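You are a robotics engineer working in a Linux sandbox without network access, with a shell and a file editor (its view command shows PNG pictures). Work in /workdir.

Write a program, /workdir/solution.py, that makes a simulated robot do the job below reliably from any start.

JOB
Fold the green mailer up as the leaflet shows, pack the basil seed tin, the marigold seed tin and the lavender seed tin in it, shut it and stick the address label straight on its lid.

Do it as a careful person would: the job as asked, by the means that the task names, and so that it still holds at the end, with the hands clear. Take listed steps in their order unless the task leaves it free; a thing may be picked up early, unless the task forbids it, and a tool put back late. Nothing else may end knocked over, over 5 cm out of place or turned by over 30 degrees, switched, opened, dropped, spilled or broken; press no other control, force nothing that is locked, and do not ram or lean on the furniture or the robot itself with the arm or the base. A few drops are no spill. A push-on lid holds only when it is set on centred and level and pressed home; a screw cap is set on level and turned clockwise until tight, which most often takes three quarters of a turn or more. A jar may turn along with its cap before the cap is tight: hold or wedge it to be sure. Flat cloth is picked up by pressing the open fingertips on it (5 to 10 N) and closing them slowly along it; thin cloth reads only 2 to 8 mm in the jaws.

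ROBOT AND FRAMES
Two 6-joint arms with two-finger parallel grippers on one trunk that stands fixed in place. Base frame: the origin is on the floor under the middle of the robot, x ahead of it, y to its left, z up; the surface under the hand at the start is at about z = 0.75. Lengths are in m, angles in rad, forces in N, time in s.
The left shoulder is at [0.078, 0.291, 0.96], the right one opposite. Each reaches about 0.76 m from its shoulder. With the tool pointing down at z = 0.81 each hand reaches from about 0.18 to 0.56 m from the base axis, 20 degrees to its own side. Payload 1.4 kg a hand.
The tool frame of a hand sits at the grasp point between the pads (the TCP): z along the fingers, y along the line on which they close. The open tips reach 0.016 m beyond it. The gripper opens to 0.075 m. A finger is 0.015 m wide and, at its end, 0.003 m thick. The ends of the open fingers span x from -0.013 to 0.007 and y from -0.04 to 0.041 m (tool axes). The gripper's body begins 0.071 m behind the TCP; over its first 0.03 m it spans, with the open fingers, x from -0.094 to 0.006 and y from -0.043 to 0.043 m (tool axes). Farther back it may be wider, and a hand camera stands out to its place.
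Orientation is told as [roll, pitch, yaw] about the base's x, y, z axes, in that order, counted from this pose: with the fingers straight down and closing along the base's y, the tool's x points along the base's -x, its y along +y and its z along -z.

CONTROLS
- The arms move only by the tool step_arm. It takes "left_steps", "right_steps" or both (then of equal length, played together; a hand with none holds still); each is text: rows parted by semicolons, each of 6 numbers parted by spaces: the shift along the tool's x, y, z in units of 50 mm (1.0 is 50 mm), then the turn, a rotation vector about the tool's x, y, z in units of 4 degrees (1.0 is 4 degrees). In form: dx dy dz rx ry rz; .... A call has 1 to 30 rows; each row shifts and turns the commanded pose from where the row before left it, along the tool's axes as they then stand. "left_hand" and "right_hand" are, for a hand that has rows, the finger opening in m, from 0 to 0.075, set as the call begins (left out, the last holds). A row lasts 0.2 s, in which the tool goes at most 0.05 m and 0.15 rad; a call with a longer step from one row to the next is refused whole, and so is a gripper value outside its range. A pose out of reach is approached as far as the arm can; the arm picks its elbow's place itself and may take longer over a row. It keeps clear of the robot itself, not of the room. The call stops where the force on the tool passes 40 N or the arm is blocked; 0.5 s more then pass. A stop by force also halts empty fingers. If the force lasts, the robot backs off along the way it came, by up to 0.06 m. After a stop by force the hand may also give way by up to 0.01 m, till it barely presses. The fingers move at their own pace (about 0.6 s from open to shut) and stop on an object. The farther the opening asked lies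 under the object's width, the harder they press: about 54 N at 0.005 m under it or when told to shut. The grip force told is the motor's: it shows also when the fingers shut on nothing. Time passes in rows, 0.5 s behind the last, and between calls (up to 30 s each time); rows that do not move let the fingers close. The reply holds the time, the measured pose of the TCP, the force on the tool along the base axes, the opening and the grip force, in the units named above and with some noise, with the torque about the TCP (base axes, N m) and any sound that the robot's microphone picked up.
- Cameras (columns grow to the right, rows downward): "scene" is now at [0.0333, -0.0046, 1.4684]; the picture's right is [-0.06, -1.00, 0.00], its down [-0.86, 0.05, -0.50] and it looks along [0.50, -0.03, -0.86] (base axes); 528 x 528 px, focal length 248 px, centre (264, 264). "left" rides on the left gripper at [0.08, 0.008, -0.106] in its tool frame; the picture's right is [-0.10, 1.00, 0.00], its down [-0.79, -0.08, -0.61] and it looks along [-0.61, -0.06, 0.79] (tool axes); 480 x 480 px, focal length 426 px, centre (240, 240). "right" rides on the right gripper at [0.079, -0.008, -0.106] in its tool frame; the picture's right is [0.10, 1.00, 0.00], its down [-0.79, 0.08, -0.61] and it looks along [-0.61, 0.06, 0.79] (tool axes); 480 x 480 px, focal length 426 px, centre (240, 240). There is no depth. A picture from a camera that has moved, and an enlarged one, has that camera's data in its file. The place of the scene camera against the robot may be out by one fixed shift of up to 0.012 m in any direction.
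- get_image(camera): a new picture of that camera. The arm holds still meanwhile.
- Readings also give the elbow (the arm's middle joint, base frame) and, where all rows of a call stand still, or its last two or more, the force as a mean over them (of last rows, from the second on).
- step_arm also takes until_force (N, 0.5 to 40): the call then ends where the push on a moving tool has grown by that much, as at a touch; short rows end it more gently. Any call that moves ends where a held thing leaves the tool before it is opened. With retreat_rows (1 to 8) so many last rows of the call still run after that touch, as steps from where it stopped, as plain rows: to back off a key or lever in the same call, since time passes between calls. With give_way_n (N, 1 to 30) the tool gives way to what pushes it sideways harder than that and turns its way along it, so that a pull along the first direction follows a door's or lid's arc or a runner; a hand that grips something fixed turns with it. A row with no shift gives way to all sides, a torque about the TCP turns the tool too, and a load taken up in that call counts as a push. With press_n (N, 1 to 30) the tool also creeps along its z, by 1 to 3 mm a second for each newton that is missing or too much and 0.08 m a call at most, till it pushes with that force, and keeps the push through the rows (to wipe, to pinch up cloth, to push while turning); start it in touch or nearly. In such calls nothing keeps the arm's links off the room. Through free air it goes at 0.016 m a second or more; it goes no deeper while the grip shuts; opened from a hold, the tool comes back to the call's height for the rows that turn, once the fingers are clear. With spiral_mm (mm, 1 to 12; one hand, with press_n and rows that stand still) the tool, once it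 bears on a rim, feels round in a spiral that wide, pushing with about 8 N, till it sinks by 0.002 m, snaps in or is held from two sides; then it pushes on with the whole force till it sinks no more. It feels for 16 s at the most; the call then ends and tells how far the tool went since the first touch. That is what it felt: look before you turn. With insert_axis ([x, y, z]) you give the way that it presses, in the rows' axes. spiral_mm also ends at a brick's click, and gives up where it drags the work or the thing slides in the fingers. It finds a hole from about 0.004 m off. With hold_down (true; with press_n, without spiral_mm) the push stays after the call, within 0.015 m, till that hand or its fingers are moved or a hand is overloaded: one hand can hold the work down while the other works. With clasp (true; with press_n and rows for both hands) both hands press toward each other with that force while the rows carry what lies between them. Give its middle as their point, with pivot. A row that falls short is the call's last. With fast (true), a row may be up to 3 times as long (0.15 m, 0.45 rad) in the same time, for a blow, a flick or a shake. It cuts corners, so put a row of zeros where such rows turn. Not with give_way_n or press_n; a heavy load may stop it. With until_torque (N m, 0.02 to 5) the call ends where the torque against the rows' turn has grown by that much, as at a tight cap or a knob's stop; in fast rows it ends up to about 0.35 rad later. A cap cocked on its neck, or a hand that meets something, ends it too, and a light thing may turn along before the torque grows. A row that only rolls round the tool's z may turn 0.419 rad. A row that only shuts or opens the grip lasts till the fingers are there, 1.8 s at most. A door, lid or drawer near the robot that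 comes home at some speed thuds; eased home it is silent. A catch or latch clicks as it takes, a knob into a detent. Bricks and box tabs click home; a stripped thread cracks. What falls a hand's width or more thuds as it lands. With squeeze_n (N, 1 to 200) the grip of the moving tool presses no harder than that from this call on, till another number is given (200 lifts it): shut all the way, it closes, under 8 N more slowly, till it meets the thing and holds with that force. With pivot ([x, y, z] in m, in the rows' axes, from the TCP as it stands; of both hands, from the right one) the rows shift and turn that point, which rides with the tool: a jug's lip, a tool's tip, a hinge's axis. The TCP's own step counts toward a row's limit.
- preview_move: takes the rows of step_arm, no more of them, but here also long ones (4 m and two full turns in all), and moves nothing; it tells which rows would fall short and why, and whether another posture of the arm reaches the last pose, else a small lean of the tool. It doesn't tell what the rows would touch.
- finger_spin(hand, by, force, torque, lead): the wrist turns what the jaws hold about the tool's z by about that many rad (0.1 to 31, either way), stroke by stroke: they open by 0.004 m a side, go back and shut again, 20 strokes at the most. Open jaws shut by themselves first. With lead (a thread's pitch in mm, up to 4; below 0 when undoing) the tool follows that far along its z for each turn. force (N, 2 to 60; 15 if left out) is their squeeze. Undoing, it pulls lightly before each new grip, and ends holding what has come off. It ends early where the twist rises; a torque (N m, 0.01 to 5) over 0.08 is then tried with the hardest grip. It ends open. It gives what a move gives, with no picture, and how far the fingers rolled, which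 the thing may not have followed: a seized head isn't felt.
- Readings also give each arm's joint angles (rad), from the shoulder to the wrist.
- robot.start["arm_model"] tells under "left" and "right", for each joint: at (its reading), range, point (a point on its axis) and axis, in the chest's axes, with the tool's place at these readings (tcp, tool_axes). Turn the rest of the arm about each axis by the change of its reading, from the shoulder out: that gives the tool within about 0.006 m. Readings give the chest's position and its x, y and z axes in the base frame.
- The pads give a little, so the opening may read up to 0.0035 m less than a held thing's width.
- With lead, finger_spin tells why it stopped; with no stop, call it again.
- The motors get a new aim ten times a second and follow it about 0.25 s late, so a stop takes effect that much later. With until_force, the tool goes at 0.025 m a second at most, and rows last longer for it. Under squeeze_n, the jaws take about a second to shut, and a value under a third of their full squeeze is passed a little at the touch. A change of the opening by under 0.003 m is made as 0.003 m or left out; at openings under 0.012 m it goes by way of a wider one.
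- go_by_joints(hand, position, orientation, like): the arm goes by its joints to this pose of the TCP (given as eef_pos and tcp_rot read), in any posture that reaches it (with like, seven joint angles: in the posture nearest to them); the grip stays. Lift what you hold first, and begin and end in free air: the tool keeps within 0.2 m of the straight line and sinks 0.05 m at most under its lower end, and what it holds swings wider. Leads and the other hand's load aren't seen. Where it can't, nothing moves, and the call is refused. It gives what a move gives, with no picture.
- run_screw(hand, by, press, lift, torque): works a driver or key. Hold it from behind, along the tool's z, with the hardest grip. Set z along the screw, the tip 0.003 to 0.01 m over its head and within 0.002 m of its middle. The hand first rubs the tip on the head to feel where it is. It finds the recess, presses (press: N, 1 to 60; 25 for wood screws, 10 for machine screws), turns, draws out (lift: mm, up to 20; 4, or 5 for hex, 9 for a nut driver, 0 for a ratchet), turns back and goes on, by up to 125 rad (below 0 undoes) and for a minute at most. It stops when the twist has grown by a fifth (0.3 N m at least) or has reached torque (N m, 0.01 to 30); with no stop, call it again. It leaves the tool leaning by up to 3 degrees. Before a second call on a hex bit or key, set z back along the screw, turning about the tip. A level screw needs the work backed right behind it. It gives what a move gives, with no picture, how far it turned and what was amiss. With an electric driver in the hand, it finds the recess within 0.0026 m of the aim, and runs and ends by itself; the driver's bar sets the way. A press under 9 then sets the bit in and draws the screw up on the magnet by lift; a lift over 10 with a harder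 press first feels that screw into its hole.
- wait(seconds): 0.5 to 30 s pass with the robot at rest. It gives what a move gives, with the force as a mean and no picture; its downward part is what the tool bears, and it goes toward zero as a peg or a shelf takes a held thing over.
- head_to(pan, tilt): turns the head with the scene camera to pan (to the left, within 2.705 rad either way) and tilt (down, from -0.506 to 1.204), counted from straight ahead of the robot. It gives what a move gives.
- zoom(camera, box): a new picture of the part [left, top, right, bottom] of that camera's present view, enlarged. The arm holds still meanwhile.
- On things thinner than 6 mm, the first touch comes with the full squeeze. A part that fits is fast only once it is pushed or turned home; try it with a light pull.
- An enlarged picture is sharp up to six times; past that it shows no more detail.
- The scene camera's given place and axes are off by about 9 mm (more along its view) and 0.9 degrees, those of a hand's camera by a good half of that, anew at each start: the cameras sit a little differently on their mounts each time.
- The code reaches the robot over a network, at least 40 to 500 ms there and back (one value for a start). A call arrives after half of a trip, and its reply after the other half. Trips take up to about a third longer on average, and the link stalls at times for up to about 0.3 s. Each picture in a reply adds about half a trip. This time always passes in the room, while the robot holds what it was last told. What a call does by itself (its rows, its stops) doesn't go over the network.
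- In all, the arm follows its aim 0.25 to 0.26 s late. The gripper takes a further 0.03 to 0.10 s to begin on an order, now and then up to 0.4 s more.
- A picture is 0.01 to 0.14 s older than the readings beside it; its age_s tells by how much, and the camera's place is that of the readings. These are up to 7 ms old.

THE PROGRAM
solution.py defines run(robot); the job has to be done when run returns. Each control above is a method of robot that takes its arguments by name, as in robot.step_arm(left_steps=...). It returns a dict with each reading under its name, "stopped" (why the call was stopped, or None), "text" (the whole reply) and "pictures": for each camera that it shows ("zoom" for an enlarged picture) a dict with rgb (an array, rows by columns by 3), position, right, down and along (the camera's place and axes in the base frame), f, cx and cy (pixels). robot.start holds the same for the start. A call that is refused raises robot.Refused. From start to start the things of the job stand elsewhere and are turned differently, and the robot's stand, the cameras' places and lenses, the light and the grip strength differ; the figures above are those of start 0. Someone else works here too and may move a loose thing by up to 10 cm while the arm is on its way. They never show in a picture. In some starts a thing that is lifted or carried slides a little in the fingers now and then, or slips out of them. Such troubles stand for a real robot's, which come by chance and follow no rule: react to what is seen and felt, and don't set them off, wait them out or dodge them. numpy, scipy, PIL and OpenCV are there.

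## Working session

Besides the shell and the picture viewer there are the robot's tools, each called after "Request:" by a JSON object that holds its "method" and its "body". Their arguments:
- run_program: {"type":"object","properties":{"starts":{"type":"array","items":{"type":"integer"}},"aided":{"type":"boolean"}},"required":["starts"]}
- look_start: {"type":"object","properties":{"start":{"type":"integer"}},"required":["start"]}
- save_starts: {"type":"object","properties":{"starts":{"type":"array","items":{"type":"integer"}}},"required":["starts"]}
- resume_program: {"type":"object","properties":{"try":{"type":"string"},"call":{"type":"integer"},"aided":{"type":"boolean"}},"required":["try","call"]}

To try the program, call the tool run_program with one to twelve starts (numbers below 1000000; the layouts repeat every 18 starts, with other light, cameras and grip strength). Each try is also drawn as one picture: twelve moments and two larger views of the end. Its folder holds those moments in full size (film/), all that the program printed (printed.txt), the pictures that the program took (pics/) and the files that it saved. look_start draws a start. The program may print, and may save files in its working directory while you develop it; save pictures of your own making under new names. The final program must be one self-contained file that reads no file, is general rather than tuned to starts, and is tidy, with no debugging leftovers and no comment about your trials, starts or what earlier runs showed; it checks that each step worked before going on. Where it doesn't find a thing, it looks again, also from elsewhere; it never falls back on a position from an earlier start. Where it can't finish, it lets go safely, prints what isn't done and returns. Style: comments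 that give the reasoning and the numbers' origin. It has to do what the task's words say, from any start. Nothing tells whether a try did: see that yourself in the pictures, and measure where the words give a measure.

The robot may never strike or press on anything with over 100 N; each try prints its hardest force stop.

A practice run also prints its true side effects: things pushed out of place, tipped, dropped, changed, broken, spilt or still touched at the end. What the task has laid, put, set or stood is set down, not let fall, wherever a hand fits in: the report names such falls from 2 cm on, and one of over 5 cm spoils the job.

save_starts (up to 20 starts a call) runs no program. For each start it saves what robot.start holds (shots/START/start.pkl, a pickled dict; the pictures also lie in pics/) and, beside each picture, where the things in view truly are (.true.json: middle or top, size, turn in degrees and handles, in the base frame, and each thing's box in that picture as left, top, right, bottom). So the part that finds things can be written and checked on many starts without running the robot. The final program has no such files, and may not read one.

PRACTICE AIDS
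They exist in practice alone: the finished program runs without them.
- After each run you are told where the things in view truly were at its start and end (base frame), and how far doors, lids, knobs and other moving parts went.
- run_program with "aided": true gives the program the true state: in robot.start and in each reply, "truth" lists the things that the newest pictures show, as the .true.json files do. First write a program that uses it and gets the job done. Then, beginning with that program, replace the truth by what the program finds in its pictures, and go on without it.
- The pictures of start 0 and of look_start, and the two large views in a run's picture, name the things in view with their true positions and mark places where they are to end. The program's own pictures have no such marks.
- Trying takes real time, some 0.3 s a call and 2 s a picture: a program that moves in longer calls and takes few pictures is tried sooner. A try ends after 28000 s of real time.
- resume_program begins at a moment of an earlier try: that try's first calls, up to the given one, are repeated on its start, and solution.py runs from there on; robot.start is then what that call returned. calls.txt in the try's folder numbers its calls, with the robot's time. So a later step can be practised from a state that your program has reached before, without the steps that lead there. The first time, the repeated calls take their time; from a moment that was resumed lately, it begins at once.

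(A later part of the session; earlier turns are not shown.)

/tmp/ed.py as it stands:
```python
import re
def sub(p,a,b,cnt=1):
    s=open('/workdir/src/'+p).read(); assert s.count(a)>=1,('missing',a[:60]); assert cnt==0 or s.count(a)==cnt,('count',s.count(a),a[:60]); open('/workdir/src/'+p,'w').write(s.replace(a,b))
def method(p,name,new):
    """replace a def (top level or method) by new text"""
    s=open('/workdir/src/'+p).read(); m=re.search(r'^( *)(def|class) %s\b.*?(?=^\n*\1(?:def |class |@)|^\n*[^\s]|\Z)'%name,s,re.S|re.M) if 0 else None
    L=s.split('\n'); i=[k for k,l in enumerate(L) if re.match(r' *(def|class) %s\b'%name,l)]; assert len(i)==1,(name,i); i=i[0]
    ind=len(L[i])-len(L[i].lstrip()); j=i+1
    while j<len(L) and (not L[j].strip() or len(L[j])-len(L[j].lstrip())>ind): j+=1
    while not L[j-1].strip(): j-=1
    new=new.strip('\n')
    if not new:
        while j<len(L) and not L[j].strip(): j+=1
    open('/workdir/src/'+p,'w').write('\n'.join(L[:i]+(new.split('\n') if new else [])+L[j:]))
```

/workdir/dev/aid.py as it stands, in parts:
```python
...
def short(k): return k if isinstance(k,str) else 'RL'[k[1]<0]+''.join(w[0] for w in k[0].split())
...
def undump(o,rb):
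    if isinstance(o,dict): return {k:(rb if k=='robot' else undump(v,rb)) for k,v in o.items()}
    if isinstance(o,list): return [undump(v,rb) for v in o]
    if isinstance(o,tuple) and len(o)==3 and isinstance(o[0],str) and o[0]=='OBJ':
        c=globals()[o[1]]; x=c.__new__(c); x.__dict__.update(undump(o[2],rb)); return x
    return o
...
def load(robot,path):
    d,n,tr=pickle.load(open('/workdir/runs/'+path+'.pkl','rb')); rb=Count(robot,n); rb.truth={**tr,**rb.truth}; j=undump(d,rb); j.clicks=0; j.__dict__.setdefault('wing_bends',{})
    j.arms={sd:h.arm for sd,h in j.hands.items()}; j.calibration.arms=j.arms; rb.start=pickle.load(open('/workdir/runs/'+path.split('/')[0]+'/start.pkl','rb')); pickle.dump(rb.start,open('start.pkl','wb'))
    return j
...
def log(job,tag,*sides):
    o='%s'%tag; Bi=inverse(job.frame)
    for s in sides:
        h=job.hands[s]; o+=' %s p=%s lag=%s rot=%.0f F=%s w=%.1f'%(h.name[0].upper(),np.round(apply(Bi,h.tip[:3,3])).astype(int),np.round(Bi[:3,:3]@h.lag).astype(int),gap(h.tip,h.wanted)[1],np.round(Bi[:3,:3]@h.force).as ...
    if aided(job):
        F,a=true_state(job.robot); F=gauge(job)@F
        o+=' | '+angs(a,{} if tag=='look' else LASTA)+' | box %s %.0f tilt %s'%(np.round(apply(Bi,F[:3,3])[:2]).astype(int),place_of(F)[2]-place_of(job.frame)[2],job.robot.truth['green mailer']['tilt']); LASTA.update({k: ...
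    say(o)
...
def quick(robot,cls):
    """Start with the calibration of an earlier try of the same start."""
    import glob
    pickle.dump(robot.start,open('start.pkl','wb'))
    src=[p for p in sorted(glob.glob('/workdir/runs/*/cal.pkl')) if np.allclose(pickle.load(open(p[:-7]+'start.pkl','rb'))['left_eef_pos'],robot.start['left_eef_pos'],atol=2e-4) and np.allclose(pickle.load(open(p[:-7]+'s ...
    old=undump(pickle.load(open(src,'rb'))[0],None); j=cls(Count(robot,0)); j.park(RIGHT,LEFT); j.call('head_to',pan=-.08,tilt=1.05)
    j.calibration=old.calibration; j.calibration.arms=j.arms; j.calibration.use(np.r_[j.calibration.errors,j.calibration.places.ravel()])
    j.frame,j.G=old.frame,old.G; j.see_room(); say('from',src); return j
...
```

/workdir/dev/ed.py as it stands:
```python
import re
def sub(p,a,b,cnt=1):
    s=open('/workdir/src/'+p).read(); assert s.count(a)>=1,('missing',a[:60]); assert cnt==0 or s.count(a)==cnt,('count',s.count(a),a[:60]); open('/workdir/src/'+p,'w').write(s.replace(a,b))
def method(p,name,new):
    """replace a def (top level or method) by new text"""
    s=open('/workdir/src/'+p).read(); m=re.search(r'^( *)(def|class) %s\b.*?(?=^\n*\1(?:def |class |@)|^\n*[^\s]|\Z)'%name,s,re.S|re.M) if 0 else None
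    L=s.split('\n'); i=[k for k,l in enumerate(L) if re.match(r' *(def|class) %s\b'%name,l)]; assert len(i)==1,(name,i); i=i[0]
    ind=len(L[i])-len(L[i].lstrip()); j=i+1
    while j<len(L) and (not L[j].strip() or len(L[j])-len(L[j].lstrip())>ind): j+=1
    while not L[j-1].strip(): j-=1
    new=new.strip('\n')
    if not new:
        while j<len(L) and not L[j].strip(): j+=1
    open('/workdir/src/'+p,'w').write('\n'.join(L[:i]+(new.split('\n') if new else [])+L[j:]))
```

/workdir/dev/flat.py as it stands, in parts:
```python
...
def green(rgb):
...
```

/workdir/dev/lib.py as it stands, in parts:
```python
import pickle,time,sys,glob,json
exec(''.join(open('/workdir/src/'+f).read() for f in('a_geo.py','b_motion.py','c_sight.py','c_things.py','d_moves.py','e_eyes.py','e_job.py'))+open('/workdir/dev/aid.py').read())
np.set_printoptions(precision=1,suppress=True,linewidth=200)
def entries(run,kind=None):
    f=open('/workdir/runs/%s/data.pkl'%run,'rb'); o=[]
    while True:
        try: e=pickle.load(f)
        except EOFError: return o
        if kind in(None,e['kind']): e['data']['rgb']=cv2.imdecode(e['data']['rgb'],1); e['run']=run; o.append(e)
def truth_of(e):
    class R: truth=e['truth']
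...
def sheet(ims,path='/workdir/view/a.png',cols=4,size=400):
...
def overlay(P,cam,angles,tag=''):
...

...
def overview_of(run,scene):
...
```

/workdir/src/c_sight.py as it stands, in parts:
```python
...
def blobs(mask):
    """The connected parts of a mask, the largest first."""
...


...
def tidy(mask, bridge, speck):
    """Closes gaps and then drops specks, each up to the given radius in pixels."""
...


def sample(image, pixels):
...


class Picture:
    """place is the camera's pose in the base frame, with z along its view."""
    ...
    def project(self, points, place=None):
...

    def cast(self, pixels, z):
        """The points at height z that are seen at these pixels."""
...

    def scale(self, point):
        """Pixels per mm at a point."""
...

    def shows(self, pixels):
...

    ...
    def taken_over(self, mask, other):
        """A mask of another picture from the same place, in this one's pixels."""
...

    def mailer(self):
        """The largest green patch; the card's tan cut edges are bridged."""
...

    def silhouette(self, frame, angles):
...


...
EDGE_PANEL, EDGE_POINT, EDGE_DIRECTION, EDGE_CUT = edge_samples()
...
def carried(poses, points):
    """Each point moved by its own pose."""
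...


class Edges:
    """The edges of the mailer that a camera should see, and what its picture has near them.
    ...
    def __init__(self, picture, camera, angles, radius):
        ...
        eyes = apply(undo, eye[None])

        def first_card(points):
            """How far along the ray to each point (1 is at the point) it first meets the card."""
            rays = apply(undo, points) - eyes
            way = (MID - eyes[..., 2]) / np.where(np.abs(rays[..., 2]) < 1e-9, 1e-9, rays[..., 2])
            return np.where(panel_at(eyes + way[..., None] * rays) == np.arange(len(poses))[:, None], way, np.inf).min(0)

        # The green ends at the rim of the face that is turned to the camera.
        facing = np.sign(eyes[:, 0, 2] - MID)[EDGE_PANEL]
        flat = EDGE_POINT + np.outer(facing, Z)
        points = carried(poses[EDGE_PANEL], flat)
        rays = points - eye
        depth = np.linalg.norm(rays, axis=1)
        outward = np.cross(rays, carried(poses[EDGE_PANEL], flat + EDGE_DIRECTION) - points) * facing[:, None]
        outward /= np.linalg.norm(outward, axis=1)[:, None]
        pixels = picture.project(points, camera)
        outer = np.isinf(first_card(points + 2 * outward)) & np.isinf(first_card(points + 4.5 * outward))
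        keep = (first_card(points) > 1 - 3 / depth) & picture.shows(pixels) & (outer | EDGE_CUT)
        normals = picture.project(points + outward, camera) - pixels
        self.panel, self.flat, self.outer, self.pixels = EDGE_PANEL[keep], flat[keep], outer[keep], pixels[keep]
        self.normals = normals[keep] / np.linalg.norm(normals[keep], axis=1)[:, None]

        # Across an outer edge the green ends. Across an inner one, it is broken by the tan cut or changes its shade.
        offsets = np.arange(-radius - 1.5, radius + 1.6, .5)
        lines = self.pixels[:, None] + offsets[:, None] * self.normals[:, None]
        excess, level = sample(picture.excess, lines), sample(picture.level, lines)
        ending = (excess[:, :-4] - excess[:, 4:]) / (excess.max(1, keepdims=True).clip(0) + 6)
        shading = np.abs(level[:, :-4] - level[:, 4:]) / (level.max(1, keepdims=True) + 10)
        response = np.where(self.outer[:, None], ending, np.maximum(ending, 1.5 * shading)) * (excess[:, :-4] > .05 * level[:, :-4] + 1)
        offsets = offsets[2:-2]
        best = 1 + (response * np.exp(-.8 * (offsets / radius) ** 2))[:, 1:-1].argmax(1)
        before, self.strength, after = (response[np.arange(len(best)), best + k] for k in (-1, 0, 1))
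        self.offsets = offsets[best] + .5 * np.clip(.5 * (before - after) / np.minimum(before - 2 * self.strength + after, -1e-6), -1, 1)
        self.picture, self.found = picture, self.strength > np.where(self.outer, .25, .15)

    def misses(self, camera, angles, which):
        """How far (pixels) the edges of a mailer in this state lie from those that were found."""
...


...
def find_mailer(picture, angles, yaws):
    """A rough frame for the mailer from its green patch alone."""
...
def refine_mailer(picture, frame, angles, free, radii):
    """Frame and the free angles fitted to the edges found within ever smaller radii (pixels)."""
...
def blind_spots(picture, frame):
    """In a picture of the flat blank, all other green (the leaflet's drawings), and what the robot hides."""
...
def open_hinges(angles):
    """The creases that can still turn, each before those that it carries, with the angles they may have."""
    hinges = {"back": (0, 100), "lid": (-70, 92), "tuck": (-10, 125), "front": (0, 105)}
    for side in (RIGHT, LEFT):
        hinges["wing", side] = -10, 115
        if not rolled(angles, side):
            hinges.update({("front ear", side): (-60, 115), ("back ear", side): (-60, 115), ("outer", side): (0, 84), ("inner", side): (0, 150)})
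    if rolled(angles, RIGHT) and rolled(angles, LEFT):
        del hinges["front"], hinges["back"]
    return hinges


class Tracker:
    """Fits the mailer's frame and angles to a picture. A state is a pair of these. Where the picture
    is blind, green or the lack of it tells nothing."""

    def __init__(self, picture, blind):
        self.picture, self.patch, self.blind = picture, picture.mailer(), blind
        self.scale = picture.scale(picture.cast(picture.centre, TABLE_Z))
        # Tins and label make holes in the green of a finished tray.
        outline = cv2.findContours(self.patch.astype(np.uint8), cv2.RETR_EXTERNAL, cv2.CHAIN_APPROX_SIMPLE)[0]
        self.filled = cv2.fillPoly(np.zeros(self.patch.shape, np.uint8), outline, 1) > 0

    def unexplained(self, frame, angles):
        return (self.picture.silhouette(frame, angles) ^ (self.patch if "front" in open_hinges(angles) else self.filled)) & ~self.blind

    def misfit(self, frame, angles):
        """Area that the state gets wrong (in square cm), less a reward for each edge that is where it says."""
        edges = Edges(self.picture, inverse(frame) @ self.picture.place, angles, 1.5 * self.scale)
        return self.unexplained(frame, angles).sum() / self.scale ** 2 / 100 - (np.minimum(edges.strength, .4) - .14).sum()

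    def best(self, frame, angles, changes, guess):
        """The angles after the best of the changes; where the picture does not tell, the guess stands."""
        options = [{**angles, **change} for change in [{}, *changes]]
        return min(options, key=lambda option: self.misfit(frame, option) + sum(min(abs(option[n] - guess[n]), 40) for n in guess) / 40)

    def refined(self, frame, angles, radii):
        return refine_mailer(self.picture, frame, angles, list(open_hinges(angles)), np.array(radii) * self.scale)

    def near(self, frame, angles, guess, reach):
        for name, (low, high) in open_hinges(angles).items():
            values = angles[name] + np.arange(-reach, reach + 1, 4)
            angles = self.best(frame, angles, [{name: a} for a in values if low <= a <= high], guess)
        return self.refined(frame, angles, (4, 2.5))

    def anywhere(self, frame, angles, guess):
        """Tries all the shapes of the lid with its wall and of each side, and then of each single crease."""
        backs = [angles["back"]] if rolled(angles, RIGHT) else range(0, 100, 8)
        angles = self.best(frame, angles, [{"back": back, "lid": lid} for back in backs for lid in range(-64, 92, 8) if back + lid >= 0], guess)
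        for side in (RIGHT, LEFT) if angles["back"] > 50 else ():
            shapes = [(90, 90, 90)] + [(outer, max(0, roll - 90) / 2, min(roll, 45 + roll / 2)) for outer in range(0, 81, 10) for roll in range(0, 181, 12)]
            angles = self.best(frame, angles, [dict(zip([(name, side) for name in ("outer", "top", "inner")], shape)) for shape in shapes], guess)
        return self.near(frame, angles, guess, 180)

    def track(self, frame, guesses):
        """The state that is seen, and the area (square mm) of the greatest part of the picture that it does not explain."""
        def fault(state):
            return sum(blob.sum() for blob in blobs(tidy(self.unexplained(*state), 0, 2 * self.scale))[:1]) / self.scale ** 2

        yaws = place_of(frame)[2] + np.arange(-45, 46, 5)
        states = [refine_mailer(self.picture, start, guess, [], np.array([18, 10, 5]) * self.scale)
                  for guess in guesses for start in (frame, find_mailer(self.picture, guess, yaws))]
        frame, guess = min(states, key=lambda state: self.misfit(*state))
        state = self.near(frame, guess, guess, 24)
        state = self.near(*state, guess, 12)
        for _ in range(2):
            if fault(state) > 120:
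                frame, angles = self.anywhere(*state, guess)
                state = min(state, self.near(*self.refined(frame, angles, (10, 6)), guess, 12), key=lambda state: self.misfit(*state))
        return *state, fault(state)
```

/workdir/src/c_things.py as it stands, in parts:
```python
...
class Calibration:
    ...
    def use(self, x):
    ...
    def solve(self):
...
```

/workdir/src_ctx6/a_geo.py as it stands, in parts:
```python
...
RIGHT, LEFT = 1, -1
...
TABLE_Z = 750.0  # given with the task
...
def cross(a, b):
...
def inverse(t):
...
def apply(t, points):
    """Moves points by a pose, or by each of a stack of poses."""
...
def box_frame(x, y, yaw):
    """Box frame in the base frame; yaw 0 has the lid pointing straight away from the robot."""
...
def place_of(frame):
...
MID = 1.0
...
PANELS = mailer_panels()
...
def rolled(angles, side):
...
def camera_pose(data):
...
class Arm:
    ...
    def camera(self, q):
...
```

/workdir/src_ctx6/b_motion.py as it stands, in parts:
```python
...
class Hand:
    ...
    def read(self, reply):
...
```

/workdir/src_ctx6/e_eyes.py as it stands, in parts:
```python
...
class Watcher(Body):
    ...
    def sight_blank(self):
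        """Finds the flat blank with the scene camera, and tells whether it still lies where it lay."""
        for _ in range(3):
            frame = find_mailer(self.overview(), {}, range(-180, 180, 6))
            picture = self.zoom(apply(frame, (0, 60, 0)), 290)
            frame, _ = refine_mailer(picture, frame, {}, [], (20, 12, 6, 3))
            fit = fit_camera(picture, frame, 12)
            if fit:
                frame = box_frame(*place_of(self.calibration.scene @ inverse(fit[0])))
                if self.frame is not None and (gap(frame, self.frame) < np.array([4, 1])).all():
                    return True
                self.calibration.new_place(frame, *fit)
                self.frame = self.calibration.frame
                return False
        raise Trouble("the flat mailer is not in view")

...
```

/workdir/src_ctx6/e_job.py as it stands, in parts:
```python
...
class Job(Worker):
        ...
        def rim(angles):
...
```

```bash
cd /workdir; cat > /tmp/v.py <<'EOF'
exec(open('/workdir/dev/lib.py').read())
run='079_start27'; E=entries(run,'look'); O=overview_of(run,E[0]['scene']); bm=blind_spots(O,E[0]['frame'])
for i in (0,1,3,8,10,20,21,22,24):
    e=E[i]; P=Picture(e['data'],e['scene']); F,a=truth_of(e); F=e['G']@F
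    f,_=refine_mailer(P,F,a,[],(6,3,3)); print(i,place_of(F),place_of(e['frame']),'fixed angles',apply(inverse(F),f[:3,3]),place_of(f)[2]-place_of(F)[2],e['truth']['green mailer']['centre'],e['truth']['green mailer']['yaw'])
    f,b=refine_mailer(P,F,a,list(open_hinges(a)),(4,3,3)); print('      free',apply(inverse(F),f[:3,3]),{short(k):round(b[k]-a[k]) for k in a if abs(b[k]-a[k])>2})
EOF
python3 /tmp/v.py
```

```text
0 [ 294.2 -100.8   18.7] [ 294.2 -100.8   18.7] fixed angles [1.  3.3 0. ] 0.09719425110955271 [0.296, -0.103, 0.751] -72.0
      free [0.7 3.  0. ] {}
1 [333.1 -97.3  34.7] [ 340.2 -102.    40. ] fixed angles [2.4 2.9 0. ] -9.894545110711306e-05 [0.335, -0.1, 0.751] -56.0
      free [2.  2.5 0. ] {}
3 [340.1 -95.2  39.7] [340.1 -95.2  39.7] fixed angles [2.3 3.3 0. ] -0.719460975852499 [0.342, -0.098, 0.751] -51.0
      free [1.9 2.9 0. ] {}
8 [403.9   4.6  -3.3] [403.9   4.6  -3.3] fixed angles [-0.2  5.1  0. ] -0.7748764418823733 [0.407, 0.001, 0.751] -94.0
      free [-0.2  4.9  0. ] {'lid': 2}
10 [375.9 -75.8  -3.3] [375.9 -75.8  -3.3] fixed angles [-0.1  3.8  0. ] -0.9167839823519301 [0.378, -0.079, 0.751] -94.0
      free [-0.4  3.2  0. ] {'Ro': 2, 'Rw': 3, 'Lbe': -3}
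20 [ 366.3 -111.9  -19.3] [ 368.3 -112.9  -20.3] fixed angles [-0.8  3.2  0. ] -1.0175064538600154 [0.368, -0.115, 0.751] -110.0
      free [-0.9  3.3  0. ] {}
21 [ 334.3 -113.3   -8.3] [ 335.2 -114.    -8. ] fixed angles [-0.7  2.8  0. ] -0.1388872858534551 [0.336, -0.116, 0.751] -99.0
      free [-0.6  3.1  0. ] {'Rw': 3, 'Lw': 7}
22 [ 320.3 -113.5   -8.3] [ 334.3 -113.3   -8.3] fixed angles [-0.1  3.6  0. ] -0.6714567039834112 [0.322, -0.116, 0.751] -99.0
      free [-0.2  3.7  0. ] {}
24 [ 309.4 -118.6   -8.3] [ 307.3 -111.6   -8.3] fixed angles [-0.3  3.5  0. ] -0.9616933913428962 [0.311, -0.121, 0.751] -99.0
      free [-0.6  3.5  0. ] {'lid': -4, 'tuck': 6, 'Rw': -3}
```

```bash
cd /workdir; cat > /tmp/v.py <<'EOF'
exec(open('/workdir/dev/lib.py').read())
np.set_printoptions(precision=4)
for s in (27,35,40):
  for r in ('075','079'):
    E=entries('%s_start%d'%(r,s),'look')
    for e in (E[0],E[-1]): print(r,s,np.array(e['data']['position']),np.array(e['data']['along']),np.array(e['data']['right']),e['scene'][:3,3],e['data']['f'],e['data']['cx'],e['data']['cy'])
EOF
python3 /tmp/v.py
```

```text
075 27 [ 0.0326 -0.0062  1.4679] [ 0.4963 -0.0394 -0.8673] [-0.0791 -0.9969  0.    ] [  24.6348  -16.8016 1461.7194] 729.2 219.4 212.6
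075 27 [ 0.0326 -0.0062  1.4679] [ 0.4963 -0.0394 -0.8673] [-0.0791 -0.9969  0.    ] [  24.6348  -16.8016 1461.7194] 790.8 260.3 308.6
079 27 [ 0.0323 -0.0063  1.4676] [ 0.4933 -0.0399 -0.8689] [-0.0806 -0.9967  0.    ] [  24.6348  -16.8016 1461.7194] 729.2 219.4 212.6
079 27 [ 0.0323 -0.0063  1.4676] [ 0.4933 -0.0399 -0.8689] [-0.0806 -0.9967  0.    ] [  24.6348  -16.8016 1461.7194] 748.6 278.1 239.4
075 35 [ 0.0326 -0.0065  1.4679] [ 0.4971 -0.0413 -0.8667] [-0.0828 -0.9966  0.    ] [  46.463    -0.2254 1449.564 ] 804.9 138.8 341.8
075 35 [ 0.0326 -0.0065  1.4679] [ 0.4971 -0.0413 -0.8667] [-0.0828 -0.9966  0.    ] [  46.463    -0.2254 1449.564 ] 826.1 184.1 371.7
079 35 [ 0.0326 -0.0064  1.4679] [ 0.4962 -0.0407 -0.8672] [-0.0818 -0.9966  0.    ] [  46.463    -0.2254 1449.564 ] 804.9 138.8 341.8
079 35 [ 0.0325 -0.0064  1.4679] [ 0.4962 -0.0407 -0.8672] [-0.0818 -0.9966  0.    ] [  46.463    -0.2254 1449.564 ] 826.1 152.8 368.2
075 40 [ 0.0325 -0.0063  1.4678] [ 0.4959 -0.0397 -0.8675] [-0.0798 -0.9968  0.    ] [  37.288    -9.5669 1442.5546] 741.0 70.4 257.0
075 40 [ 0.0325 -0.0063  1.4678] [ 0.4959 -0.0397 -0.8675] [-0.0798 -0.9968  0.    ] [  37.288    -9.5669 1442.5546] 741.0 144.3 267.5
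079 40 [ 0.0325 -0.0062  1.4677] [ 0.4952 -0.0392 -0.8679] [-0.0789 -0.9969  0.    ] [  37.288    -9.5669 1442.5546] 741.0 70.4 257.0
079 40 [ 0.0325 -0.0062  1.4677] [ 0.4952 -0.0392 -0.8679] [-0.0789 -0.9969  0.    ] [  37.288    -9.5669 1442.5546] 751.0 99.9 281.8
```

```bash
cd /workdir; cat > /tmp/e.py <<'EOF'
exec(open('/workdir/dev/ed.py').read())
s=open('/workdir/dev/aid.py').read()
s=s.replace("j.calibration.arms=j.arms; j.calibration.use(","j.calibration.arms=j.arms; j.calibration.given=camera_pose(j.robot.get_image(camera='scene')['pictures']['scene']); j.calibration.use(")
open('/workdir/dev/aid.py','w').write(s)
s=open('/workdir/dev/lib.py').read()
s=s.replace("""    f=open('/workdir/runs/%s/data.pkl'%run,'rb'); o=[]
""","""    f=open('/workdir/runs/%s/data.pkl'%run,'rb'); o=[]; l=open('/workdir/runs/%s/log.txt'%run).readline().split()
    c=undump(pickle.load(open(l[1],'rb'))[0],None).calibration if l[0]=='from' and run<'082' else None
""").replace("e['run']=run;","e['run']=run; e['scene']=camera_pose(e['data'])@inverse(c.given)@c.scene if c and e['kind'] in('look','glance') else e['scene'];")
open('/workdir/dev/lib.py','w').write(s)
method('c_sight.py','refine_mailer','''
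def refine_mailer(picture, frame, angles, radii, expected={}, ignored=()):
    """The frame, and those angles that have an expected value, fitted to the edges found within ever
    smaller radii (pixels). The edges of the ignored panels are left out."""
    def state(x):
        return inverse(box_frame(*x[:3])) @ picture.place, {**angles, **dict(zip(expected, x[3:]))}

    def misfit(x):
        # An expectation counts like a few points of an edge.
        return np.r_[edges.misses(*state(x), which) * np.where(edges.outer, 1, .6)[which], (x - start)[:3] * .03, (x[3:] - [*expected.values()]) * .3]

    x = start = np.r_[place_of(frame), [angles[name] for name in expected]]
    for radius in radii:
        edges = Edges(picture, *state(x), radius)
        which = edges.found & np.array([name not in ignored for name in PANELS])[edges.panel]
        x = least_squares(misfit, x, loss="cauchy", f_scale=max(.6, radius / 5), max_nfev=6).x
    return box_frame(*x[:3]), state(x)[1]
''')
sub('e_eyes.py','refine_mailer(picture, frame, {}, [], (20, 12, 6, 3))','refine_mailer(picture, frame, {}, (20, 12, 6, 3))')
method('c_sight.py','Tracker','''
class Tracker:
    """Fits the mailer's frame and angles to a picture. A state is a pair of these. Where the picture
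    is blind, green or the lack of it tells nothing."""
    LID = ["lid", "tuck", ("wing", RIGHT), ("wing", LEFT)]

    def __init__(self, picture, blind):
        self.picture, self.patch, self.blind = picture, picture.mailer(), blind | (picture.level < 16)
        self.scale = picture.scale(picture.cast(picture.centre, TABLE_Z))
        # Tins and label make holes in the green of a finished tray.
        outline = cv2.findContours(self.patch.astype(np.uint8), cv2.RETR_EXTERNAL, cv2.CHAIN_APPROX_SIMPLE)[0]
        self.filled = cv2.fillPoly(np.zeros(self.patch.shape, np.uint8), outline, 1) > 0

    def unexplained(self, frame, angles):
        return (self.picture.silhouette(frame, angles) ^ (self.patch if "front" in open_hinges(angles) else self.filled)) & ~self.blind

    def fault(self, frame, angles):
        """The area (square mm) of the greatest part of the picture that the state gets wrong."""
        return sum(blob.sum() for blob in blobs(tidy(self.unexplained(frame, angles), 0, 2.5 * self.scale))[:1]) / self.scale ** 2

    def misfit(self, frame, angles, guess):
        """Area that the state gets wrong (square cm), less a reward for each edge that is where it says.
        Where the picture does not tell, the guess stands."""
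        edges = Edges(self.picture, inverse(frame) @ self.picture.place, angles, 1.5 * self.scale)
        return (self.unexplained(frame, angles).sum() / self.scale ** 2 / 100 - (np.minimum(edges.strength, .4) - .14).sum()
                + sum(min(abs(angles[name] - guess[name]), 30) for name in guess) / 12)

    def best(self, frame, angles, changes, guess):
        return min(({**angles, **change} for change in [{}, *changes]), key=lambda option: self.misfit(frame, option, guess))

    def placed(self, frame, angles):
        """The frame from afar. A raised lid may lean other than guessed, and would pull it astray."""
        raised = angles["back"] > 20 and angles["lid"] < 70
        return refine_mailer(self.picture, frame, angles, np.array([18, 10, 5]) * self.scale, ignored=self.LID * bool(raised))[0]

    def near(self, frame, angles, guess, reach):
        for name, (low, high) in open_hinges(angles).items():
            values = angles[name] + np.arange(-reach, reach + 1, 4)
            angles = self.best(frame, angles, [{name: a} for a in values if low <= a <= high], guess)
        return refine_mailer(self.picture, frame, angles, np.array([4, 2.5]) * self.scale, {name: guess[name] for name in open_hinges(angles)})

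    def anywhere(self, frame, angles, guess):
        """Tries all the shapes of the lid with its wall and of each side, and then of each single crease."""
        backs = [angles["back"]] if rolled(angles, RIGHT) else range(0, 100, 8)
        angles = self.best(frame, angles, [{"back": back, "lid": lid} for back in backs for lid in range(-64, 92, 7) if back + lid >= 0], guess)
        for side in (RIGHT, LEFT) if angles["back"] > 50 else ():
            shapes = [(90, 90, 90)] + [(outer, max(0, roll - 90) / 2, min(roll, 45 + roll / 2)) for outer in range(0, 81, 10) for roll in range(0, 181, 12)]
            angles = self.best(frame, angles, [dict(zip([(name, side) for name in ("outer", "top", "inner")], shape)) for shape in shapes], guess)
        return self.near(frame, angles, guess, 180)

    def track(self, frame, guesses):
        """The state that is seen; frame is where the mailer should be, and the guesses are its likely shapes."""
        options, yaws = [], place_of(frame)[2] + np.arange(-45, 46, 5)
        for guess in guesses:
            for start in (frame, find_mailer(self.picture, guess, yaws)):
                placed = self.placed(start, guess)
                options.append((placed, self.best(placed, guess, [{"lid": guess["lid"] + a} for a in range(-24, 25, 6)], guess), guess))
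        *state, guess = min(options, key=lambda option: self.misfit(*option))
        state = self.near(*self.near(*state, guess, 24), guess, 12)
        for _ in range(2):
            if self.fault(*state) > 250:
                frame, angles = self.anywhere(*state, guess)
                state = min(state, self.near(self.placed(frame, angles), angles, guess, 12), key=lambda state: self.misfit(*state, guess))
        return state
''')
EOF
python3 /tmp/e.py; cat > dev/trk.py <<'EOF'
# tracker on recorded looks: trk.py mode runs...   mode: n chained own estimates, o old state only, f failed step (guess is the next state), m moved
exec(open('/workdir/dev/lib.py').read())
mode=sys.argv[1]; rng=np.random.default_rng(0); bad=[]; ERR={}; FE=[]; T0=time.time(); n=0
for run in sys.argv[2:]:
    E=entries(run,'look'); prev=None; O=overview_of(run,E[0]['scene']); bm=blind_spots(O,E[0]['frame']) if 'blind' not in E[0] else None; own=None
    for i,e in enumerate(E):
        F,a=truth_of(e); F=e['G']@F; P=Picture(e['data'],e['scene']); old=prev or e['angles']; prev=a; own=own or old
        g=[{k:own[k] if e['angles'][k]==old[k] else e['angles'][k] for k in a},own]; f=e['frame']
        if 'guesses' in e: g=e['guesses']
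        if mode!='n' and i and all(abs(a[k]-old[k])<3 for k in a) and i%3: continue
        if mode=='o': g=[old]
        if mode=='f':
            if i+1==len(E): continue
            g=[E[i+1]['angles']]
        if mode=='m': g=[e['angles'],old]; f=box_frame(*(place_of(f)+rng.uniform(-1,1,3)*(70,70,20)))
        if len(g)>1 and g[0]==g[1]: g=g[:1]
        T=Tracker(P,P.taken_over(bm,O) if bm is not None else np.unpackbits(e['blind']).reshape(P.green.shape)>0); f,b=T.track(f,g); fault=T.fault(f,b); n+=1; own=b
        d=np.r_[apply(inverse(F),f[:3,3])[:2],place_of(f)[2]-place_of(F)[2]]; FE.append(d)
        err={k:b[k]-a[k] for k in open_hinges(a) if k[0]!='inner'}; err.update({('roll',s):b['top',s]+b['inner',s]-a['top',s]-a['inner',s] for s in(1,-1)})
        if 180-a['back']-a['lid']<30: err={k:v for k,v in err.items() if k=='lid'}
        for k,v in err.items():
            if abs(a.get(k,50))>20: ERR.setdefault(k if isinstance(k,str) else k[0],[]).append(v)
        w={k:v for k,v in err.items() if abs(v)>(2.5 if k[0]=='wing' and a[k]>50 else 4 if k in('front','back','lid') else 10)}
        if w or np.abs(d).max()>2.5 or fault>250:
            print(run[-6:],i,e['doing'][-16:],d.round(),'fault %.0f'%fault,' '.join('%s %.0f(%+.0f)'%(short(k),a.get(k,0),v) for k,v in w.items()))
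            im=overlay(P,inverse(f)@P.place,b,'%s %d'%(run[-2:],i)); im[T.unexplained(f,b)]=(255,0,255); bad.append(im)
print(n,'looks %.1fs each'%((time.time()-T0)/n),'frame',np.mean(FE,0),np.std(FE,0),' '.join('%s %.1f±%.1f'%(k,np.median(v),1.48*np.median(np.abs(v-np.median(v)))) for k,v in ERR.items()))
if bad: sheet(bad[:6],'/workdir/view/t%s.png'%mode,cols=3,size=520)
EOF
export OMP_NUM_THREADS=1 OPENBLAS_NUM_THREADS=1; python3 dev/trk.py n 079_start27 079_start35 079_start40 > /tmp/o1 2>&1 & python3 dev/trk.py m 079_start27 079_start35 > /tmp/o2 2>&1; wait; cat /tmp/o1 /tmp/o2
```

```text
tart27 0  [0. 0. 0.] fault 122 front 0(-20)
tart27 5 up the back wall [-2.  2. -0.] fault 116 back -0(-5) lid 0(+5) Lfe -8(+10)
tart27 6 up the back wall [-1.  2. -0.] fault 112 lid -37(-7) Lfe -8(+10)
tart27 8  right front ear [ 0.  2. -1.] fault 263 
tart27 9 e right back ear [ 0.  0. -1.] fault 174 tuck 9(-14)
tart27 11 e left front ear [-1. -0. -1.] fault 259 
tart27 12 e left front ear [-1. -0. -1.] fault 254 
tart27 20 e left side wall [ 1.  0. -1.] fault 32 Rw 0(+14)
tart27 21 in the left wing [-0.  0. -0.] fault 63 Rw 0(+20) Lw 0(+14)
tart27 22 in the left wing [ 0.  1. -1.] fault 44 lid -13(+4)
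tart27 23 n the right wing [ 0.  1. -0.] fault 71 lid -11(+6)
tart27 24 fold in the tuck [-0.  0. -1.] fault 1113 Lw 81(-358)
tart27 25 ck the basil tin [ 0. -0. -0.] fault 20 lid -44(+8) Lw 81(-358)
tart27 26 ck the basil tin [ 0. -0. -1.] fault 0 lid -44(+8) Lw 81(-358)
tart27 27 the marigold tin [ 0. -0. -0.] fault 54 lid -44(+8) Lw 81(-358)
tart27 28 the lavender tin [-0. -0. -0.] fault 61 lid -44(+8) Lw 81(-358)
tart27 29 shut the lid [ 2.  0. -1.] fault 95 lid -44(+10) Rw 81(+5) Lw 81(-357)
tart27 30 shut the lid [ 1.  1. -1.] fault 501 
tart35 1 p the front wall [0. 2. 1.] fault 0 back -0(-4) lid -0(+5)
tart35 3 up the back wall [ 0. -1.  0.] fault 85 Lfe -10(+13)
tart35 4 up the back wall [-1. -1.  0.] fault 64 back 4(-5)
tart35 5 up the back wall [ 2. -0.  0.] fault 58 Lbe 0(-20)
tart35 6  right front ear [-0. -0.  1.] fault 0 Lbe 0(-41)
tart40 2 p the front wall [ 1.  1. -0.] fault 180 front 0(-4)
50 looks 3.0s each frame [ 0.2  0.3 -0.3] [0.7 0.7 0.6] roll 0.3±0.8 front 0.7±0.6 back 1.4±0.4 lid -1.7±2.0 front ear 0.4±0.6 back ear 0.1±1.0 wing 0.5±1.7 tuck 3.2±4.6
tart27 0  [0. 0. 0.] fault 122 front 0(-20)
tart27 8  right front ear [ 0.  2. -1.] fault 263 tuck 9(-22)
tart27 12 e left front ear [-1. -0. -1.] fault 254 
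tart27 20 e left side wall [ 1.  1. -1.] fault 27 lid -44(+7) Rw 0(+16) Lw 0(+22)
tart27 21 in the left wing [-0.  0. -0.] fault 63 Lw 0(+12)
tart27 22 in the left wing [ 0. 21. -1.] fault 4008 lid -13(+14) Rw 0(+25) Lw 81(+10)
tart27 24 fold in the tuck [ 0.  1. -1.] fault 1072 lid -44(-6)
tart27 27 the marigold tin [ 0. -0. -1.] fault 54 lid -44(+5) tuck 82(+11)
tart27 30 shut the lid [ 0.  0. -1.] fault 506 
tart35 1 p the front wall [1. 3. 1.] fault 0 back -0(-5) lid -0(+6)
tart35 3 up the back wall [ 0. -1.  0.] fault 84 Lfe -10(+13)
tart35 4 up the back wall [-1. -1.  0.] fault 64 back 4(-5)
tart35 5 up the back wall [ 2. -0.  0.] fault 58 Lbe 0(-20)
tart35 6  right front ear [-0. -0.  1.] fault 106 Lbe 0(-554)
tart35 7  right front ear [-0. -0.  1.] fault 33 Lbe -40(-722)
32 looks 3.8s each frame [ 0.3  0.9 -0.4] [0.5 3.8 0.6] roll 0.0±0.3 front 0.7±0.4 back 1.4±0.6 lid -1.8±1.4 front ear 0.4±0.4 back ear -0.3±1.0 wing 0.9±0.8 tuck 1.2±3.7
```

```bash
cd /workdir; cat > /tmp/v.py <<'EOF'
exec(open('/workdir/dev/lib.py').read())
run='079_start27'; E=entries(run,'look'); ims=[]
for i in (24,30,21):
    e=E[i]; P=Picture(e['data'],e['scene']); F,a=truth_of(e); F=e['G']@F
    s=P.silhouette(F,a); r,c=np.argwhere(s).min(0)-10; R,C=np.argwhere(s).max(0)+10; n=max(R-r,C-c)
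    raw=np.clip(e['data']['rgb'].astype(float)/255,0,1)**.6*255
    im=cv2.resize(np.uint8(raw[r:r+n,c:c+n]),None,fx=3,fy=3,interpolation=cv2.INTER_CUBIC); ims.append(im.copy())
    Ed=Edges(P,inverse(F)@P.place,a,3)
    for p,o,f in zip(Ed.pixels,Ed.outer,Ed.found): cv2.circle(im,tuple(np.int32(((p-(c,r))*3+1)*8)),12,((255,255,0) if o else (0,255,255)) if f else (255,0,0),-1,shift=3)
    ims.append(im)
    if i==24:
        col=int(c+n/2); print(np.int32(P.rgb[r+4:r+30,col]).tolist())
sheet(ims[::2]+ims[1::2],cols=3,size=520)
EOF
python3 /tmp/v.py
```

```text
[[92, 73, 64], [90, 72, 63], [89, 71, 62], [88, 70, 61], [86, 69, 61], [85, 69, 60], [86, 69, 60], [85, 68, 59], [83, 68, 58], [82, 74, 59], [87, 87, 66], [86, 92, 69], [50, 55, 35], [25, 26, 12], [21, 22, 12], [21, 26, 15], [20, 26, 15], [19, 26, 15], [19, 27, 15], [20, 28, 16], [24, 31, 18], [26, 33, 20], [27, 34, 21], [26, 34, 21], [28, 36, 21], [30, 41, 24]]
```

View /workdir/view/a.png

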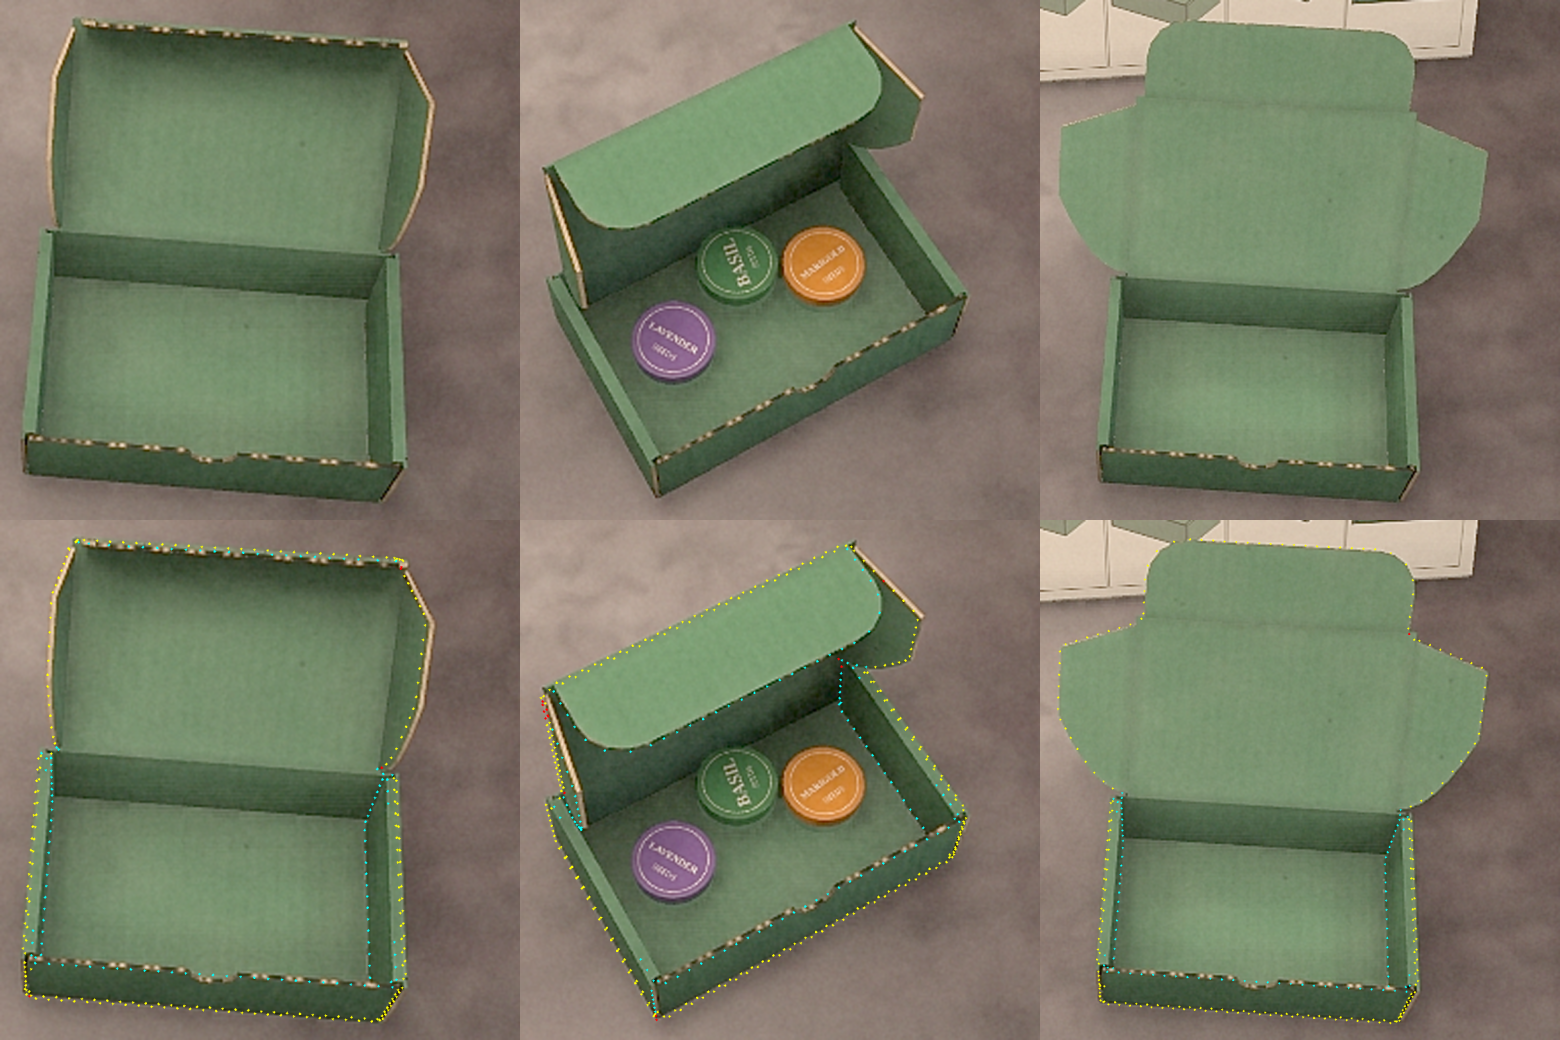

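```bash
cd /workdir; cat > /tmp/e.py <<'EOF'
exec(open('/workdir/dev/ed.py').read())
s=open('/workdir/src/c_sight.py').read()
a=s.index("        # The green ends at the rim of the face that is turned to the camera.")
b=s.index("        offsets = offsets[2:-2]")
s=s[:a]+'''        # The green ends at the rim of the face that is turned to the camera.
        facing = np.sign(eyes[:, 0, 2] - MID)[EDGE_PANEL, None]
        flat = EDGE_POINT + facing * Z
        points = carried(poses[EDGE_PANEL], flat)
        rays, ways = points - eye, carried(poses[EDGE_PANEL], flat + EDGE_DIRECTION) - points
        depth = np.linalg.norm(rays, axis=1)
        outward = np.cross(rays, ways) * facing
        outward /= np.linalg.norm(outward, axis=1)[:, None]
        at, within, close, beyond = (first_card(points + way * outward) for way in (0, -3, 2, 4.5))
        outer = np.isinf(close) & np.isinf(beyond)
        near = (at > 1 - 3 / depth) & np.isfinite(within) & (outer | EDGE_CUT)
        # Where the tan cut shows before other card, the green begins again at the far rim. Of a panel seen edge-on, that is all.
        far = (at > 1 - 3 / depth) & np.isfinite(beyond) & EDGE_CUT & ((np.cross(poses[EDGE_PANEL, :3, 2], ways) * rays).sum(1) > .6 * depth)
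        self.panel, self.flat = np.r_[EDGE_PANEL[near], EDGE_PANEL[far]], np.vstack([flat[near], (flat - 2 * facing * Z)[far]])
        self.outer, points = np.r_[outer[near], outer[far]], carried(poses[self.panel], self.flat)
        self.pixels = picture.project(points, camera)
        normals = picture.project(points + np.vstack([outward[near], -outward[far]]), camera) - self.pixels
        self.normals = normals / np.linalg.norm(normals, axis=1)[:, None]

        # Beyond an outer edge there is no more green. Across an inner one, it is broken by the cut or changes its shade.
        offsets = np.arange(-radius - 1.5, radius + 1.6, .5)
        lines = self.pixels[:, None] + offsets[:, None] * self.normals[:, None]
        excess, level = sample(picture.excess, lines), sample(picture.level, lines)
        ending = (excess[:, :-4] - excess[:, 4:]) / (excess.max(1, keepdims=True).clip(0) + 6)
        shading = np.abs(level[:, :-4] - level[:, 4:]) / (level.max(1, keepdims=True) + 10) * (np.arange(len(lines)) < near.sum())[:, None]
        clear = 1 - sample(picture.green.view(np.uint8), lines[:, 4:] + 5 * self.normals[:, None])
        response = np.where(self.outer[:, None], ending * clear, np.maximum(ending, 1.5 * shading))
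        response *= (excess[:, :-4] > .05 * level[:, :-4] + 1) * picture.shows(self.pixels)[:, None]
'''+s[b:]
open('/workdir/src/c_sight.py','w').write(s)
method('c_sight.py','refine_mailer','''
def refine_mailer(picture, frame, angles, radii, expected={}, ignored=()):
    """The frame, and those angles that have an expected value, fitted to the edges found within ever
    smaller radii (pixels). The edges of the ignored panels are left out."""
    def state(x):
        return inverse(box_frame(*x[:3])) @ picture.place, {**angles, **dict(zip(expected, x[3:]))}

    def misfit(x):
        # An expectation counts like a few points of an edge.
        return np.r_[edges.misses(*state(x), which) * np.where(edges.outer, 1, .7)[which], (x[3:] - [*expected.values()]) * .3]

    x = np.r_[place_of(frame), [angles[name] for name in expected]]
    for radius in radii:
        edges = Edges(picture, *state(x), radius)
        which = edges.found & np.array([name not in ignored for name in PANELS])[edges.panel]
        misses, step = misfit(x), np.zeros(len(x))
        slopes = np.array([misfit(x + probe) - misses for probe in np.eye(len(x)) / 10]).T * 10
        for _ in range(8):  # least squares in which the points that lie far off count ever less
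            weighted = slopes.T / (1 + ((misses + slopes @ step) / max(.6, radius / 5)) ** 2)
            step = -np.linalg.solve(weighted @ slopes + .02 * np.eye(len(x)), weighted @ misses)
        x = x + step
    return box_frame(*x[:3]), state(x)[1]
''')
sub('c_sight.py','''        return refine_mailer(self.picture, frame, angles, np.array([4, 2.5]) * self.scale, {name: guess[name] for name in open_hinges(angles)})''',
'''        hinges = open_hinges(angles)
        frame, angles = refine_mailer(self.picture, frame, angles, np.array([4, 2.5]) * self.scale, {name: guess[name] for name in hinges})
        return frame, {**angles, **{name: np.clip(angles[name], *hinges[name]) for name in hinges}}''')
sub('c_sight.py','''"lid": (-70, 92), "tuck": (-10, 125)''','''"lid": (-min(angles["back"], 70), 92), "tuck": (-10, 125)''')
sub('c_sight.py','''blind | (picture.level < 16)''','''blind | (picture.level < 28)  # deep shade has no colour''')
EOF
python3 /tmp/e.py; export OMP_NUM_THREADS=1 OPENBLAS_NUM_THREADS=1; python3 dev/trk.py n 079_start27 079_start35 079_start40 > /tmp/o1 2>&1 & python3 dev/trk.py m 079_start27 079_start35 > /tmp/o2 2>&1; wait; cat /tmp/o1 /tmp/o2
```

```text
tart27 5 up the back wall [-1.  2. -0.] fault 189 Lfe -8(+10)
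tart27 6 up the back wall [ 1.  1. -0.] fault 112 Lfe -8(+11)
tart27 8  right front ear [ 0.  2. -1.] fault 262 
tart27 11 e left front ear [-1. -0. -1.] fault 259 
tart27 20 e left side wall [ 1.  1. -1.] fault 0 lid -44(+6)
tart27 21 in the left wing [-0.  1. -0.] fault 20 lid -44(+5)
tart27 22 in the left wing [ 0.  1. -1.] fault 44 lid -13(+5)
tart27 23 n the right wing [ 0.  1. -0.] fault 32 lid -11(+7)
tart27 24 fold in the tuck [-0.  1. -1.] fault 366 
tart27 25 ck the basil tin [-0.  0. -0.] fault 20 lid -44(+9)
tart27 26 ck the basil tin [-0.  0. -0.] fault 0 lid -44(+9)
tart27 27 the marigold tin [-0.  1. -0.] fault 30 lid -44(+9)
tart27 28 the lavender tin [-0.  1. -1.] fault 30 lid -44(+9)
tart27 29 shut the lid [ 2.  1. -1.] fault 83 lid -44(+9) Rw 81(+4)
tart27 30 shut the lid [ 0.  1. -1.] fault 347 
tart27 31 n the right wing [ 0.  1. -0.] fault 36 Lw 81(+3)
tart35 1 p the front wall [0. 2. 1.] fault 833 
tart35 3 up the back wall [ 0. -1.  0.] fault 25 Lfe -10(+16)
tart35 6  right front ear [-0. -0.  1.] fault 0 Lbe 0(-41)
50 looks 2.3s each frame [ 0.2  0.5 -0.3] [0.6 0.7 0.5] roll 0.3±0.6 front 0.5±0.5 back 1.7±0.6 lid -1.4±2.0 front ear 0.1±0.8 back ear -0.4±0.6 wing 1.5±1.4 tuck -0.1±5.0
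tart27 6 up the back wall [ 1.  1. -0.] fault 112 Lfe -8(+11)
tart27 8  right front ear [ 0.  2. -1.] fault 262 
tart27 20 e left side wall [ 1.  1. -1.] fault 19 lid -44(+9) Rw 0(+15)
tart27 24 fold in the tuck [-0.  0. -1.] fault 1120 lid -44(-7) Rw 81(-3)
tart27 27 the marigold tin [ 0.  0. -0.] fault 30 lid -44(+5)
tart27 30 shut the lid [ 0.  1. -1.] fault 361 Lw 81(+3)
tart35 1 p the front wall [0. 2. 1.] fault 816 
tart35 3 up the back wall [ 0. -1.  0.] fault 25 Lfe -10(+16)
tart35 6  right front ear [-0. -0.  1.] fault 0 Lbe 0(-41)
32 looks 2.8s each frame [ 0.3  0.2 -0.3] [0.5 0.7 0.6] roll 0.1±0.1 front 0.6±0.4 back 1.4±0.6 lid -1.8±1.5 front ear 0.1±0.7 back ear -0.3±0.7 wing 1.0±0.9 tuck 1.1±2.7
```

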